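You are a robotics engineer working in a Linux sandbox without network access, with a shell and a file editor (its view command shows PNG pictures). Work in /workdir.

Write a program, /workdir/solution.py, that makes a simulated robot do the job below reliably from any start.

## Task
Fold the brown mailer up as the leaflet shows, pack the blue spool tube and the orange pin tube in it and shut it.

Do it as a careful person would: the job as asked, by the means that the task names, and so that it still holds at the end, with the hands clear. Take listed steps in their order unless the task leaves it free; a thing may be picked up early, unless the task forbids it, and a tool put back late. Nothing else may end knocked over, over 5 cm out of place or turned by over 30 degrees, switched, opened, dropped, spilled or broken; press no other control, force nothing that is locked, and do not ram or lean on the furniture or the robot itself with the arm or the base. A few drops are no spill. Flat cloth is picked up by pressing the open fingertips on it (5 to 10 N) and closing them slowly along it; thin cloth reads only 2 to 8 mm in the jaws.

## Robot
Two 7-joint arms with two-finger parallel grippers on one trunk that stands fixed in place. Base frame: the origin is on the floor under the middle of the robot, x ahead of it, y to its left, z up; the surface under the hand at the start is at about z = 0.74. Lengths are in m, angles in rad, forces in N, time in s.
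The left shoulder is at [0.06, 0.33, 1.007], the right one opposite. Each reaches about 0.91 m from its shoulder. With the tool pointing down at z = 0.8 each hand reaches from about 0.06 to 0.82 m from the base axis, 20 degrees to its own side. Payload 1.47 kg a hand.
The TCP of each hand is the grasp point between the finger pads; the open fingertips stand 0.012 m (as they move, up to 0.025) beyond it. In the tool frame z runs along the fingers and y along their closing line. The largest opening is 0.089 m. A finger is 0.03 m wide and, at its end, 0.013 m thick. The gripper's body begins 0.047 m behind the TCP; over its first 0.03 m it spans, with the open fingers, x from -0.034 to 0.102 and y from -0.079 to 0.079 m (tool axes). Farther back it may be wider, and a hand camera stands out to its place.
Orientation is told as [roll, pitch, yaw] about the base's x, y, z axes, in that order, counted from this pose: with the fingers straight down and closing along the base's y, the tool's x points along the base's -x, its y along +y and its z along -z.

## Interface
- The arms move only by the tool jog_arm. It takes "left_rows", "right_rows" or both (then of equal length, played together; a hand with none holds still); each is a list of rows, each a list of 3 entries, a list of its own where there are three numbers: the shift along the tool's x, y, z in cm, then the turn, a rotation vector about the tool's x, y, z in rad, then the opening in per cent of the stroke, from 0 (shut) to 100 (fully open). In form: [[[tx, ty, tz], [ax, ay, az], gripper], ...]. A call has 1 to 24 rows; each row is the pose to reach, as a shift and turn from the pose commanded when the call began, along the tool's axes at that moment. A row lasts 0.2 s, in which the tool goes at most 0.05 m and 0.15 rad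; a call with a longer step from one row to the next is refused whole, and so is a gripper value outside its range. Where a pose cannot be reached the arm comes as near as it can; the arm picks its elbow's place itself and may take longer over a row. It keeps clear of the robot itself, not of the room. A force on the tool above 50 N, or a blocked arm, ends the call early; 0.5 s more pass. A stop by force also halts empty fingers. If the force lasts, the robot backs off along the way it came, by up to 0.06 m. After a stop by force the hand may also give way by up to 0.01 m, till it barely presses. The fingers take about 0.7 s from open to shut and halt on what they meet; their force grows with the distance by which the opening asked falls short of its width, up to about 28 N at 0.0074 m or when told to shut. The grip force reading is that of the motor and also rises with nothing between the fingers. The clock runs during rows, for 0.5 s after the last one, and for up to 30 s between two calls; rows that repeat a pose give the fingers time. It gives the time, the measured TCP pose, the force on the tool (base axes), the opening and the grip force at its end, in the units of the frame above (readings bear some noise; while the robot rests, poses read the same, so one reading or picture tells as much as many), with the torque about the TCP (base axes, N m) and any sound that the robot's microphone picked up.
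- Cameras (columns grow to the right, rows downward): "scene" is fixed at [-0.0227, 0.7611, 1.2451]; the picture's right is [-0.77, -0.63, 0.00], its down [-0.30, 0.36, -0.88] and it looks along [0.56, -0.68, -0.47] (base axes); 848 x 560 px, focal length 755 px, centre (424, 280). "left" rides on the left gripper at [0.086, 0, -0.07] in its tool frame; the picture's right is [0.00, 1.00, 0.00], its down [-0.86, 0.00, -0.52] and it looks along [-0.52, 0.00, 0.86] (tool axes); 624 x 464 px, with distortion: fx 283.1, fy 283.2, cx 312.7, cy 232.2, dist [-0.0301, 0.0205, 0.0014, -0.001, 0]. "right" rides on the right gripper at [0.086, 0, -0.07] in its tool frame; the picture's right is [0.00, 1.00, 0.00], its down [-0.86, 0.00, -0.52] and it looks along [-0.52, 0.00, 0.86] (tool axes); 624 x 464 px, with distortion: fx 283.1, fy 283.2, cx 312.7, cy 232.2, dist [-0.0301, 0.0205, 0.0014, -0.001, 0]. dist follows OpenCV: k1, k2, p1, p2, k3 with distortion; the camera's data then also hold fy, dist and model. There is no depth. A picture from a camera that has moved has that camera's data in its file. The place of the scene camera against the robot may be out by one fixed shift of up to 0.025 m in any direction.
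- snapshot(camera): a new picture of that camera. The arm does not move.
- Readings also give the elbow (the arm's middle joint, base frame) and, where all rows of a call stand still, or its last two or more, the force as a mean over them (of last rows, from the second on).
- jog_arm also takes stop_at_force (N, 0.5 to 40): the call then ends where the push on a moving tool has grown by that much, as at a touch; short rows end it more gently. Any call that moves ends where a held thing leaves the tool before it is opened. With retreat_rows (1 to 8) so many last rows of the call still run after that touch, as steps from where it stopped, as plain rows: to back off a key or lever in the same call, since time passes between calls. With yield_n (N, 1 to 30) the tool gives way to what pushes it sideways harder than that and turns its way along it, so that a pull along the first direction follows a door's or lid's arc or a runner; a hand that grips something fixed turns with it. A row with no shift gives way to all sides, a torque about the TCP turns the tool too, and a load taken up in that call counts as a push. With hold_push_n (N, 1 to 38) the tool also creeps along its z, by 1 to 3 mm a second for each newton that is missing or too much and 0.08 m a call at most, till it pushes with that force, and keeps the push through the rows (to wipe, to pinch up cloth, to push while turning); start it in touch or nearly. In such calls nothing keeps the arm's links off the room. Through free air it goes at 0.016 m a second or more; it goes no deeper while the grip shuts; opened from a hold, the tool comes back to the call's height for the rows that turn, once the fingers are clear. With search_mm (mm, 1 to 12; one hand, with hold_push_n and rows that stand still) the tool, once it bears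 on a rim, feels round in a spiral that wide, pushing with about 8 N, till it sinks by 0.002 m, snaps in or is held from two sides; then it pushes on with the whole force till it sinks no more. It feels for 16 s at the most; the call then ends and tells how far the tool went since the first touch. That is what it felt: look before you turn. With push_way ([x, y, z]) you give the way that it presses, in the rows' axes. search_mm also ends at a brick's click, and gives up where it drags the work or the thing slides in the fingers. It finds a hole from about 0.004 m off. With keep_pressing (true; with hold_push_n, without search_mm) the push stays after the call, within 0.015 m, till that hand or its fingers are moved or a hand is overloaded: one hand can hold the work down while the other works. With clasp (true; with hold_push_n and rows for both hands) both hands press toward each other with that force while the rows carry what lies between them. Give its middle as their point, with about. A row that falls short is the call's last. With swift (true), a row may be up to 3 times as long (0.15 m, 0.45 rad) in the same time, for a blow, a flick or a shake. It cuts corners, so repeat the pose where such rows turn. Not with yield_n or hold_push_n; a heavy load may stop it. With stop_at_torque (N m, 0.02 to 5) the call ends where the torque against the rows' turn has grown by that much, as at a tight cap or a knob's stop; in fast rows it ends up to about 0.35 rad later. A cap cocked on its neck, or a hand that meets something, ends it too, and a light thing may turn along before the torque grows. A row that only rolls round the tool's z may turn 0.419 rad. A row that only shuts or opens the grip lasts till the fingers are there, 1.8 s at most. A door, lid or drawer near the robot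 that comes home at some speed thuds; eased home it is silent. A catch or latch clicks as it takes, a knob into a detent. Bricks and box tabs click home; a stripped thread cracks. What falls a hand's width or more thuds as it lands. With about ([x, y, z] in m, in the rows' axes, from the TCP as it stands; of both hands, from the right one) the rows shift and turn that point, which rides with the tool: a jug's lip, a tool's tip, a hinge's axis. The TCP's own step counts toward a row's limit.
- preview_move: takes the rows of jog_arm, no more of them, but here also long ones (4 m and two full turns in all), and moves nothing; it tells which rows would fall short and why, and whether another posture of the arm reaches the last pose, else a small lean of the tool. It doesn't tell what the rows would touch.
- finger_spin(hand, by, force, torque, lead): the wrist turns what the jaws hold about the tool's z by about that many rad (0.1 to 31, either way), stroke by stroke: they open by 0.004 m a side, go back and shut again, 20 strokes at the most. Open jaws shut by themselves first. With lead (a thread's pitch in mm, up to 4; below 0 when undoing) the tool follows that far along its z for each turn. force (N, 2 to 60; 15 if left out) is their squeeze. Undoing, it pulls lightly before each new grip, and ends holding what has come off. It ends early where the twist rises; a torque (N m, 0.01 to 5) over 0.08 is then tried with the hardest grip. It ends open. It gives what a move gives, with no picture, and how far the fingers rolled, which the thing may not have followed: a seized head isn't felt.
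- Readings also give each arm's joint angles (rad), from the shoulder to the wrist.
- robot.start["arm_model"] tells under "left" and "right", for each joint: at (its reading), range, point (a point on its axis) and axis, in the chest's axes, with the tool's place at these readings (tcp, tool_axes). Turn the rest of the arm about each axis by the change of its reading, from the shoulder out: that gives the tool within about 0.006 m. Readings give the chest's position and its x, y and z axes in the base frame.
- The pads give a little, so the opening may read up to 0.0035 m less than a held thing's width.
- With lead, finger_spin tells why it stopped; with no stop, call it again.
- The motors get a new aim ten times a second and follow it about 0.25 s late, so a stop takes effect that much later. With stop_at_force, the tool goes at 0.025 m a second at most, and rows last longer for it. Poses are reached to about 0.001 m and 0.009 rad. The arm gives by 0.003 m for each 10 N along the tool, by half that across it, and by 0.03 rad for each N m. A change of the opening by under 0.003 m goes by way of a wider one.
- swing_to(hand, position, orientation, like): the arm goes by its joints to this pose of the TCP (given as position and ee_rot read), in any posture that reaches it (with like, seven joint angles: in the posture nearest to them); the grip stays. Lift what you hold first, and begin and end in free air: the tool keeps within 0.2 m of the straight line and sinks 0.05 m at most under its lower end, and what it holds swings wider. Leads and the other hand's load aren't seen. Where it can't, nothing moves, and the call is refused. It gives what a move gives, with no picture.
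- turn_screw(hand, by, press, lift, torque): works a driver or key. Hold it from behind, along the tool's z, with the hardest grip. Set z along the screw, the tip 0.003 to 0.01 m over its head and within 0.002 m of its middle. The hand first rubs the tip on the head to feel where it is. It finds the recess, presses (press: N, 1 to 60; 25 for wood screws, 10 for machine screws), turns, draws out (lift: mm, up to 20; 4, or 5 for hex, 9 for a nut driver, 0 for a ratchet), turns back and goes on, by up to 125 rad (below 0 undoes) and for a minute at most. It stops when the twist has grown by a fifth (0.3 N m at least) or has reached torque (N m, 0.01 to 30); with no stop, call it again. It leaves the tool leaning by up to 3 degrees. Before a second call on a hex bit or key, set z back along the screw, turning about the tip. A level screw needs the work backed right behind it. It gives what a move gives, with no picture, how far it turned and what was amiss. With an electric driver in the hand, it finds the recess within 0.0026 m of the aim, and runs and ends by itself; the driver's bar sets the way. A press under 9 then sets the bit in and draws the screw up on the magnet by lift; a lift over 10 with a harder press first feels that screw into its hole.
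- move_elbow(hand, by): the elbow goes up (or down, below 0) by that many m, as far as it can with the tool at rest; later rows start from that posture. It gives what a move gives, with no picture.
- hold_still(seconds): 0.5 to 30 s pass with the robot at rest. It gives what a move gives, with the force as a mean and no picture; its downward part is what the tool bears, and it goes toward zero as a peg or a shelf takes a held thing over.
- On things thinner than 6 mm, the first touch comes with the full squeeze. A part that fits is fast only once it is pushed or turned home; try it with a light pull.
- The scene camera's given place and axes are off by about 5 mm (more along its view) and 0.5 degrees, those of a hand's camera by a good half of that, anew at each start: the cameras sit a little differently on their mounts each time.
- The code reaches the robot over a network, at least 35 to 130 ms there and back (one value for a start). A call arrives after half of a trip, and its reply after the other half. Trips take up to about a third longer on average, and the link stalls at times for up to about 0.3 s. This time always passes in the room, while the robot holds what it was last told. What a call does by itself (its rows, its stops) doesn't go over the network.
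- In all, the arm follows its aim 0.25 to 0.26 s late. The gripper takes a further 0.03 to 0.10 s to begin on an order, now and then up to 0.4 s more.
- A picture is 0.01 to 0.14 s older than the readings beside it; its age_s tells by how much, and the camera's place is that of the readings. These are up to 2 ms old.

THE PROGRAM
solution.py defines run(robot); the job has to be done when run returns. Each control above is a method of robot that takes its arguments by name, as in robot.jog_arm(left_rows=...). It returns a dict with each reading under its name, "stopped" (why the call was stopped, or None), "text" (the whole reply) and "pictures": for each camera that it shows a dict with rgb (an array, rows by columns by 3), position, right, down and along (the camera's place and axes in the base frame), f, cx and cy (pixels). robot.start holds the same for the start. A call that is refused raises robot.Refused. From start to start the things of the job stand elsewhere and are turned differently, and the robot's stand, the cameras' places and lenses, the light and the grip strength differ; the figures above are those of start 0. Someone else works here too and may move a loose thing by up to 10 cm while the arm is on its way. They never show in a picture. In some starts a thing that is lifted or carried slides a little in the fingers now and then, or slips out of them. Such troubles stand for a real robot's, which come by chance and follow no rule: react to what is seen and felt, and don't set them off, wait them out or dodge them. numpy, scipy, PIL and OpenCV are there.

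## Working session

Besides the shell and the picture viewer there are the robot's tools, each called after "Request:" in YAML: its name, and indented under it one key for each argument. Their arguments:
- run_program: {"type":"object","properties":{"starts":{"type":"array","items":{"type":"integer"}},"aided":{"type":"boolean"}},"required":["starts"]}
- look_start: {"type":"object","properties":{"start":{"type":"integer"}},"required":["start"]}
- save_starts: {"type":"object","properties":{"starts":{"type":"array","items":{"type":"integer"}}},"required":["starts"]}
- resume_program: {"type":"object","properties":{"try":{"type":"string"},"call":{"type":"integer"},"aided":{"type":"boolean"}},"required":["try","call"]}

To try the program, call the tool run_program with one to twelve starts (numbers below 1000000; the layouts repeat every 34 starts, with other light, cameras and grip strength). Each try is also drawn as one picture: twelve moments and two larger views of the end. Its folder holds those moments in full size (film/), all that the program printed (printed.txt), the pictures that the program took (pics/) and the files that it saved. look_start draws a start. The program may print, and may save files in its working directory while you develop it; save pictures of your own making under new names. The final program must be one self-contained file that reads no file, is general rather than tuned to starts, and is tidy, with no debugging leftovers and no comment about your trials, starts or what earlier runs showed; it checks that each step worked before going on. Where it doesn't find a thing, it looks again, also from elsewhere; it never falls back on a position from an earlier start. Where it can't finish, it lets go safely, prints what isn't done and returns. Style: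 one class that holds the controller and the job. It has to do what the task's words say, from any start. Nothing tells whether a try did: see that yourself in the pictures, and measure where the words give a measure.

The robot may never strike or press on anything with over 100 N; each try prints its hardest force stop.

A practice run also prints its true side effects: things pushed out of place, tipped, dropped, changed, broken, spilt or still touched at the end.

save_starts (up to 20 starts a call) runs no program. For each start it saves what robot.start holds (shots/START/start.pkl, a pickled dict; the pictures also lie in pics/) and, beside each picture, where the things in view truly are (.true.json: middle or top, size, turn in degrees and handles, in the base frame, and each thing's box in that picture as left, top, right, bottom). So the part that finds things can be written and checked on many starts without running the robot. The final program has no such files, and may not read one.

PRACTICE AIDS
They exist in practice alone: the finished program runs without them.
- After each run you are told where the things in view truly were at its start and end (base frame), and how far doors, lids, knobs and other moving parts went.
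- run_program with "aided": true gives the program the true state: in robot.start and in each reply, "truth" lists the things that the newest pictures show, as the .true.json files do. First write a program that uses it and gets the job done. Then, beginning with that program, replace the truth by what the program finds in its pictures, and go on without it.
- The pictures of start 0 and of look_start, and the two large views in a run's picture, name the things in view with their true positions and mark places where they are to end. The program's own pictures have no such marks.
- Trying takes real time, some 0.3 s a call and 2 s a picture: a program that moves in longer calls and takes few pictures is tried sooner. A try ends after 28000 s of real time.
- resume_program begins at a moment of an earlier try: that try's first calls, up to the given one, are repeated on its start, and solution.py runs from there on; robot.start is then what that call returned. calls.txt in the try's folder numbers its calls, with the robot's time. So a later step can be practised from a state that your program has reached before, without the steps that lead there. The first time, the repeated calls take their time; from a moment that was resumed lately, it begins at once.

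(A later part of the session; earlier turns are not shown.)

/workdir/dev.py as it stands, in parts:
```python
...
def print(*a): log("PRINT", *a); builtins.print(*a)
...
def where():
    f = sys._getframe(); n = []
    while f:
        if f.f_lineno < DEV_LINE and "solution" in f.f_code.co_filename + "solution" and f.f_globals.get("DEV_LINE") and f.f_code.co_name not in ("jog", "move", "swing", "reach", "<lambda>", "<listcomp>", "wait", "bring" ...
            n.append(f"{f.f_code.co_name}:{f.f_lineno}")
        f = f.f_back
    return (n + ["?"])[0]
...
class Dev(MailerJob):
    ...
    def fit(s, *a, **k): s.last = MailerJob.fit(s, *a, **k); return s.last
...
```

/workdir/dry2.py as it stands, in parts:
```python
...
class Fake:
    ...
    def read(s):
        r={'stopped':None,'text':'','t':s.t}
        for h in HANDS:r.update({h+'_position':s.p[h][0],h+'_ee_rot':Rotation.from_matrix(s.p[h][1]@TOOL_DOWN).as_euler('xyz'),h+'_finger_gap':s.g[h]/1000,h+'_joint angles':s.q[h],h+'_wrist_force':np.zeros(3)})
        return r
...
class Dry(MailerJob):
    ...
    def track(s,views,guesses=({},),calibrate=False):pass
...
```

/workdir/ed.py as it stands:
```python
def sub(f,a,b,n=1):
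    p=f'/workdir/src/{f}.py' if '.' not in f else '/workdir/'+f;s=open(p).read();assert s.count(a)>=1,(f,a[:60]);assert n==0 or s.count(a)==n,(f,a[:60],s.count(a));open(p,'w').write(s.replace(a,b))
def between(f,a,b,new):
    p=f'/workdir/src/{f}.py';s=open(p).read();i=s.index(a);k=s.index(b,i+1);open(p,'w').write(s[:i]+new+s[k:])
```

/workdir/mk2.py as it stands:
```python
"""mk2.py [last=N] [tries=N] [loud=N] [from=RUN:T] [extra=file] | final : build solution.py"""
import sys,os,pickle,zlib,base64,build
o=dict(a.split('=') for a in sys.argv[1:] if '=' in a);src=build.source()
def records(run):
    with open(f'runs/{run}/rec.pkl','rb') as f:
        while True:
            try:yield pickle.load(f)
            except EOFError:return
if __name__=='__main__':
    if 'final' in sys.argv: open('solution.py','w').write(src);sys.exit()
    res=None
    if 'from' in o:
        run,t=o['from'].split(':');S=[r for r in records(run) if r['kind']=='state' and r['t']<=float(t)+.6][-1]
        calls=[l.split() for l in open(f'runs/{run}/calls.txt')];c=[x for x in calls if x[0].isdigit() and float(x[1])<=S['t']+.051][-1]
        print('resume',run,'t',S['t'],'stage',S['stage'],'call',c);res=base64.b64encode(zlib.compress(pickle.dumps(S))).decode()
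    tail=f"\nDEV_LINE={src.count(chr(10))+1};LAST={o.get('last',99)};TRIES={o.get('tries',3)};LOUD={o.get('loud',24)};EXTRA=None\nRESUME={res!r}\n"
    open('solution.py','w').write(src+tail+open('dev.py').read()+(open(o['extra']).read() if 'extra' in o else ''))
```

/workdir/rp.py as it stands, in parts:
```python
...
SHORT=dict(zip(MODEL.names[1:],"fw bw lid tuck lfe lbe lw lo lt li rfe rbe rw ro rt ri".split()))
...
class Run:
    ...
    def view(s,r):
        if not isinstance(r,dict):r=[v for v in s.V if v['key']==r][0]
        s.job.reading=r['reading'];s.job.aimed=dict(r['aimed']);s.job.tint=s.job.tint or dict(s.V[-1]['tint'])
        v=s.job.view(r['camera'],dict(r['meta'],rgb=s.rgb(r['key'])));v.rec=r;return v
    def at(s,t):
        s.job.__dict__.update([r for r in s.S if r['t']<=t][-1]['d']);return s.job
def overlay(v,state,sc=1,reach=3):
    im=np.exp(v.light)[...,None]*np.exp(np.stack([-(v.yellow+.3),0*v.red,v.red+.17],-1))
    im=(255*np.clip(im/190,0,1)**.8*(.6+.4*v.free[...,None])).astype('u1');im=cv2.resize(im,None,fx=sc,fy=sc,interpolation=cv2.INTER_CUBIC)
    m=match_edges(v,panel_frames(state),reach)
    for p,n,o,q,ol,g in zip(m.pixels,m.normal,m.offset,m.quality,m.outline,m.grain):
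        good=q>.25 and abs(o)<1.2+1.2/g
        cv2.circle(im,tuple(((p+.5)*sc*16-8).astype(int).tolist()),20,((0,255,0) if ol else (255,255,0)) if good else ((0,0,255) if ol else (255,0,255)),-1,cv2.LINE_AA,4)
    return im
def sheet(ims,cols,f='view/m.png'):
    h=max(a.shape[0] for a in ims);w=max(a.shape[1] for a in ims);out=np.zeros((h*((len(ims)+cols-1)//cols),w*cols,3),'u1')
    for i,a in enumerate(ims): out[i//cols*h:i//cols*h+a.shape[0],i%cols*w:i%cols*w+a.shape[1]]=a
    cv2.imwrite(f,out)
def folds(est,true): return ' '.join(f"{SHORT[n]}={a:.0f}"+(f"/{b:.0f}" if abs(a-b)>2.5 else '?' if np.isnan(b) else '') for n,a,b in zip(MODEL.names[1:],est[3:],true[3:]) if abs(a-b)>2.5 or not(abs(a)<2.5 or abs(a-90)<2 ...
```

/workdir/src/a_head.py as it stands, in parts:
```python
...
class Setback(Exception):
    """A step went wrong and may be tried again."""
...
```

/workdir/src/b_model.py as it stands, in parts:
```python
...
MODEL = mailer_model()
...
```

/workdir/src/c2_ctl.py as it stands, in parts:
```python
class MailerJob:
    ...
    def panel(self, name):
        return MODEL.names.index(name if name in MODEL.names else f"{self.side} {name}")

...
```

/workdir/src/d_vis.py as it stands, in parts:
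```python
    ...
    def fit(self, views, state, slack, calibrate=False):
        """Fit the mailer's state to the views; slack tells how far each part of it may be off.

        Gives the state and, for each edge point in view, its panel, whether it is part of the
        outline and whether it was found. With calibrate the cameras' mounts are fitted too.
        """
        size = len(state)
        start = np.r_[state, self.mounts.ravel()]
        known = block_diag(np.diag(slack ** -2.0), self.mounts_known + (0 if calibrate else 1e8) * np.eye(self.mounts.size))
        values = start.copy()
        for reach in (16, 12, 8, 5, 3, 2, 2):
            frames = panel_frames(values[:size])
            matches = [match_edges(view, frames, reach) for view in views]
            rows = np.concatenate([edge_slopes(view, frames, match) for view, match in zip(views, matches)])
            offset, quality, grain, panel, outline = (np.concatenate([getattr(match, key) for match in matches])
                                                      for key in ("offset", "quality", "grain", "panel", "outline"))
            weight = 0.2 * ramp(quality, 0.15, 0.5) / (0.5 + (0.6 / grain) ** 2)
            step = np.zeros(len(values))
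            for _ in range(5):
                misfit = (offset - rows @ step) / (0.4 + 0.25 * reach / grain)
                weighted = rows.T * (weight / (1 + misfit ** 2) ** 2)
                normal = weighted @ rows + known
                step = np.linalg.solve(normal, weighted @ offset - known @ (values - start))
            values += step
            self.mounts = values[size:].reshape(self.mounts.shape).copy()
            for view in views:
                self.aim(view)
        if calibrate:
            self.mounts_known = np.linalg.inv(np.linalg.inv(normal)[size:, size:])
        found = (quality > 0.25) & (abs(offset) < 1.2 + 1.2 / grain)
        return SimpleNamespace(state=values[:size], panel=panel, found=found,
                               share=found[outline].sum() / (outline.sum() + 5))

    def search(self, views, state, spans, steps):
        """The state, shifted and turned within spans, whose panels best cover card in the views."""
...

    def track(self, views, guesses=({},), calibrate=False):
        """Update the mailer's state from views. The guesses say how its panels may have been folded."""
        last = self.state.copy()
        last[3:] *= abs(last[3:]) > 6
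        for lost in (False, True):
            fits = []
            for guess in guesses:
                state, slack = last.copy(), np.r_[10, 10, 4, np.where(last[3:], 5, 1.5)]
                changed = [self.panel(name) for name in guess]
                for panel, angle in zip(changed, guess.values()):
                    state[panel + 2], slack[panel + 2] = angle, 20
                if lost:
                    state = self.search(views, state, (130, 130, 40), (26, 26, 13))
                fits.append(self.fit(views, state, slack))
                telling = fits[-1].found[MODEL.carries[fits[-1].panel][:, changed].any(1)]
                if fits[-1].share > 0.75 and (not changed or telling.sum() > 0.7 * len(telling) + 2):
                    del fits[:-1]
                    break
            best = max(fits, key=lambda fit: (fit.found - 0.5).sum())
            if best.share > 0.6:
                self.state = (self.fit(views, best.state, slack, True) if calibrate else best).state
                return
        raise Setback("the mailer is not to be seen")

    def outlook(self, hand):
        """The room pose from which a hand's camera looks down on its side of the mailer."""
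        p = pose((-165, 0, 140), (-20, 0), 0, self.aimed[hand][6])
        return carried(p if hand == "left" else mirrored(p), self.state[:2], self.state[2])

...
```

```bash
cd /workdir; cat > t11.py <<'E'
exec(open('rp.py').read())
def trial(run,t,guesses,show=False):
    R=Run(run);T=[r for r in R.T if r['t']<=t][-1];j=R.at(T['t']-.5);j.mounts=T['mounts'];j.side=T['side'];views=[R.view(k) for k in T['keys']];ims=[]
    print(run,T['t'],[v.camera for v in views])
    for g in guesses:
        last=T['state'].copy();last[3:]*=abs(last[3:])>6;state,slack=last.copy(),np.r_[10,10,4,np.where(last[3:],5,1.5)];ch=[j.panel(n) for n in g]
        for p,a in zip(ch,g.values()):state[p+2],slack[p+2]=a,20
        f=j.fit(views,state,slack);tell=f.found[MODEL.carries[f.panel][:,ch].any(1)]
        print(' ',list(g.values()),'share %.2f'%f.share,'score',(f.found-.5).sum(),'tell',tell.sum(),len(tell),folds(f.state,T['true']))
        ims+=[overlay(v,f.state) for v in views[:2]]
    if show:sheet(ims[:show],2)
if __name__=='__main__':
    trial('044_start25',700,[dict(lid=a,flap=b) for a,b in((90,90),(75,102),(60,110),(52,35))],4)
    trial('044_start18',725,[dict(lid=a,flap=b) for a,b in((90,90),(75,102),(60,110),(52,35))])
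E
python3 t11.py
```

```text
044_start25 689.4 ['left', 'right', 'scene']
  [90, 90] share 0.91 score 117.5 tell 14 14 fw=88/91 lid=86/72 tuck=90/104 rt=90/93 ri=90/86
  [75, 102] share 0.96 score 148.5 tell 66 66 fw=88/91 lid=73 tuck=104 rt=90/93 ri=90/86
  [60, 110] share 0.96 score 148.5 tell 66 66 fw=88/91 lid=73 tuck=105 rt=90/93 ri=90/86
  [52, 35] share 0.78 score 93.5 tell 37 101 fw=88/91 lid=51/72 tuck=34/104 rt=90/93 ri=90/86
044_start18 719.7 ['left', 'right', 'scene']
  [90, 90] share 0.80 score 80.0 tell 2 26 lid=90/53 tuck=90/35 ri=90/87
  [75, 102] share 0.92 score 124.0 tell 72 88 lid=52 tuck=115/35 ri=90/87
  [60, 110] share 0.92 score 124.0 tell 72 88 lid=52 tuck=116/35 ri=90/87
  [52, 35] share 0.98 score 165.0 tell 128 131 lid=52 tuck=34 ri=90/87
```

View /workdir/view/m.png

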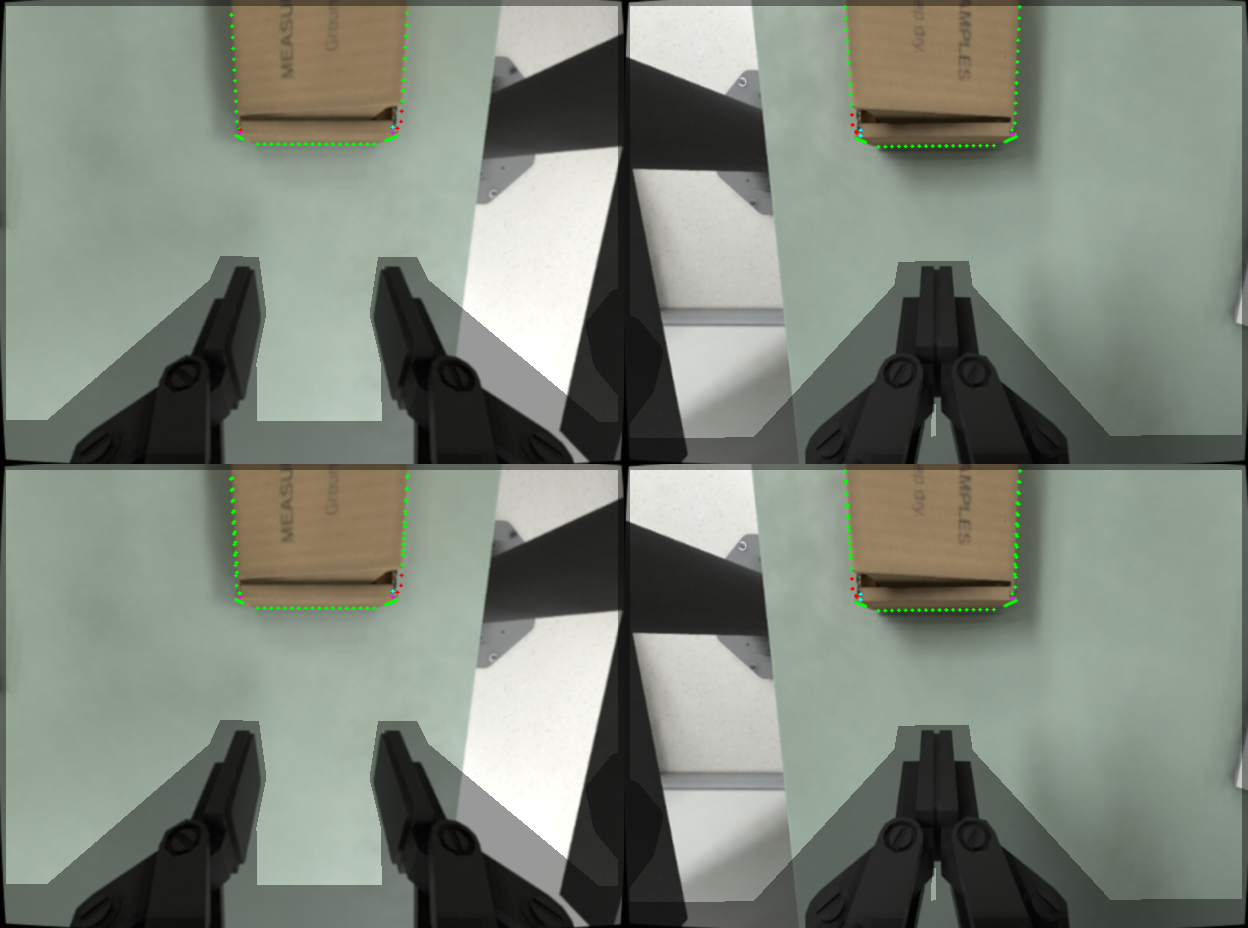

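```bash
cd /workdir; python3 - <<'E'
from ed import *
between('d_vis','    def track(self','    def outlook','''    def track(self, views, guesses=({},), calibrate=False):
        """Update the mailer's state from views. The guesses say how its panels may have been folded."""
        last = self.state.copy()
        last[3:] *= abs(last[3:]) > 6
        for lost in (False, True):
            fits = []
            for guess in guesses:
                state, slack = last.copy(), np.r_[10, 10, 4, np.where(last[3:], 5, 1.5)]
                for name, angle in guess.items():
                    state[self.panel(name) + 2], slack[self.panel(name) + 2] = angle, 20
                if lost:
                    state = self.search(views, state, (130, 130, 40), (26, 26, 13))
                fits.append(self.fit(views, state, slack))
            top = max(fit.score for fit in fits)
            best = next(fit for fit in fits if fit.score > top - 2)
            if best.share > 0.6:
                self.state = (self.fit(views, best.state, slack, True) if calibrate else best).state
                return
        raise Setback("the mailer is not to be seen")

''')
sub('d_vis','''        return SimpleNamespace(state=values[:size], panel=panel, found=found,
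                               share=found[outline].sum() / (outline.sum() + 5))''','''        return SimpleNamespace(state=values[:size], score=(found - 0.5).sum(),
                               share=found[outline].sum() / (outline.sum() + 5))''')
sub('d_vis','''        Gives the state and, for each edge point in view, its panel, whether it is part of the
        outline and whether it was found. With calibrate the cameras' mounts are fitted too.''','''        Gives the state, a score of the edges found against those missed, and the share of the
        outline that was found. With calibrate the cameras' mounts are fitted too.''')
sub('d_vis','''            offset, quality, grain, panel, outline = (np.concatenate([getattr(match, key) for match in matches])
                                                      for key in ("offset", "quality", "grain", "panel", "outline"))''','''            offset, quality, grain, outline = (np.concatenate([getattr(match, key) for match in matches])
                                               for key in ("offset", "quality", "grain", "outline"))''')
E
cat > t12.py <<'E'
exec(open('rp.py').read())
def retrack(run,t0=0,t1=9999,fix=None):
    R=Run(run);prev=None
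    for T in R.T:
        if not t0<=T['t']<=t1 or len(T['guesses'])<2: continue
        j=R.at(T['t']-.5);j.mounts=T['mounts'];j.side=T['side'];views=[R.view(k) for k in T['keys']];j.state=T['state'].copy();a=time.time()
        try: j.track(views,fix(T['guesses']) if fix else T['guesses'])
        except Setback: print('FAIL',end=' ')
        old=[r for r in R.R if r['kind']=='truth' and abs(r['t']-T['t'])<3][0]['est'];ps=[j.panel(n)+2 for n in T['guesses'][0]]
        print(f"{T['t']:.0f}",*(f"{SHORT[MODEL.names[p-2]]} {j.state[p]:.0f}/{old[p]:.0f}/{T['true'][p]:.0f}" for p in ps),end=' | ')
    print()
if __name__=='__main__':
    for s in sys.argv[1:]: retrack(s)
E
time python3 t12.py 044_start25 044_start18 044_start33 044_start29
```

```text
120 bw 45/45/46 | 144 fw 80/80/80 | 183 bw 89/89/nan | 198 fw 90/90/90 | 225 lbe 61/61/62 | 243 lbe 85/85/85 | 251 bw 89/89/89 | 271 lfe 91/91/90 | 286 lo 46/46/nan | 317 lo 89/89/90 lt 90/90/93 li 90/90/86 | 338 fw 91/91/90 | 361 rbe 59/59/66 | 378 rbe 94/94/95 | 400 rfe 78/78/90 | 420 ro 48/48/nan | 450 ro 90/90/90 rt 90/90/94 ri 90/90/85 | 540 fw 91/91/90 | 567 rw 92/92/92 | 588 fw 91/91/90 | 614 lw 90/90/91 | 634 tuck 38/38/nan | 689 lid 73/86/72 tuck 90/90/104 | 
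148 bw 47/47/47 | 172 fw 80/80/80 | 212 bw 92/92/nan | 228 fw 90/90/90 | 257 lbe 62/62/59 | 275 lbe 86/86/nan | 283 bw 91/91/89 | 303 lfe 91/91/91 | 319 lo 46/46/nan | 349 lo 90/90/90 lt 90/90/90 li 90/90/89 | 369 fw 90/90/90 | 392 rbe 58/57/66 | 410 rbe 94/94/95 | 432 rfe 80/80/91 | 450 ro 51/51/nan | 481 ro 90/90/90 rt 90/90/93 ri 90/90/86 | 568 fw 91/91/90 | 594 rw 91/91/92 | 614 fw 90/90/90 | 640 lw 92/92/93 | 660 tuck 38/38/37 | 720 lid 52/52/53 tuck 34/34/35 | 774 lid 53/53/53 tuck 35/35/36 | 
106 bw 45/45/46 | 132 fw 79/79/79 | 171 bw 90/90/nan | 188 fw 89/89/90 | 211 lbe 65/65/67 | 228 lbe 88/88/89 | 238 bw 88/88/87 | 259 lfe 91/91/91 | 275 lo 46/46/nan | 297 lo 51/51/nan lt 41/41/54 li 43/43/27 | 315 lo 46/46/nan lt 47/47/55 li 37/37/28 | 
131 bw 45/45/46 | 155 fw 81/81/81 | 196 bw 89/89/nan | 211 fw 90/90/90 | 234 lbe 61/61/63 | 251 lbe 86/86/86 | 261 bw 88/88/88 | 280 lfe 89/89/89 | 295 lo 47/47/nan | 326 lo 89/89/90 lt 90/90/94 li 90/90/85 | 347 fw 90/90/90 | 369 rbe 61/61/66 | 386 rbe 94/94/95 | 408 rfe 91/91/92 | 426 ro 48/48/nan | 445 ro 51/51/52 rt 47/47/56 ri 35/35/27 | 462 ro 45/45/nan rt 48/48/56 ri 39/39/27 | 
real	3m55.311s
user	3m34.909s
sys	0m2.319s
```

```bash
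cd /workdir; wc -l src/*; ls
```

```text
  228 src/a_head.py
   85 src/b_model.py
  164 src/c2_ctl.py
  190 src/c_pics.py
  141 src/d_vis.py
  283 src/e_lay.py
  382 src/f_fold.py
 1473 total
avg.npy
build.py
calls.py
core0.py
core1.py
dev.py
dry.py
dry2.py
e1.py
e2.py
e3.py
e4.py
e5.py
e6.py
e7.py
e8.py
e9.py
ed.py
flatfit.pkl
geo.py
j.py
kin.py
lg.sh
mk.py
mk2.py
mont.py
opt.py
pics
rect.py
rp.py
runs
shots
sl.sh
solution.py
src
start0
steps.py
steps_v1.py
t1.py
t10.py
t11.py
t12.py
t2.py
t3.py
t4.py
t5.py
t6.py
t7.py
t8.py
t9.py
tr.py
view
vt.py
x1.py
x2.py
```

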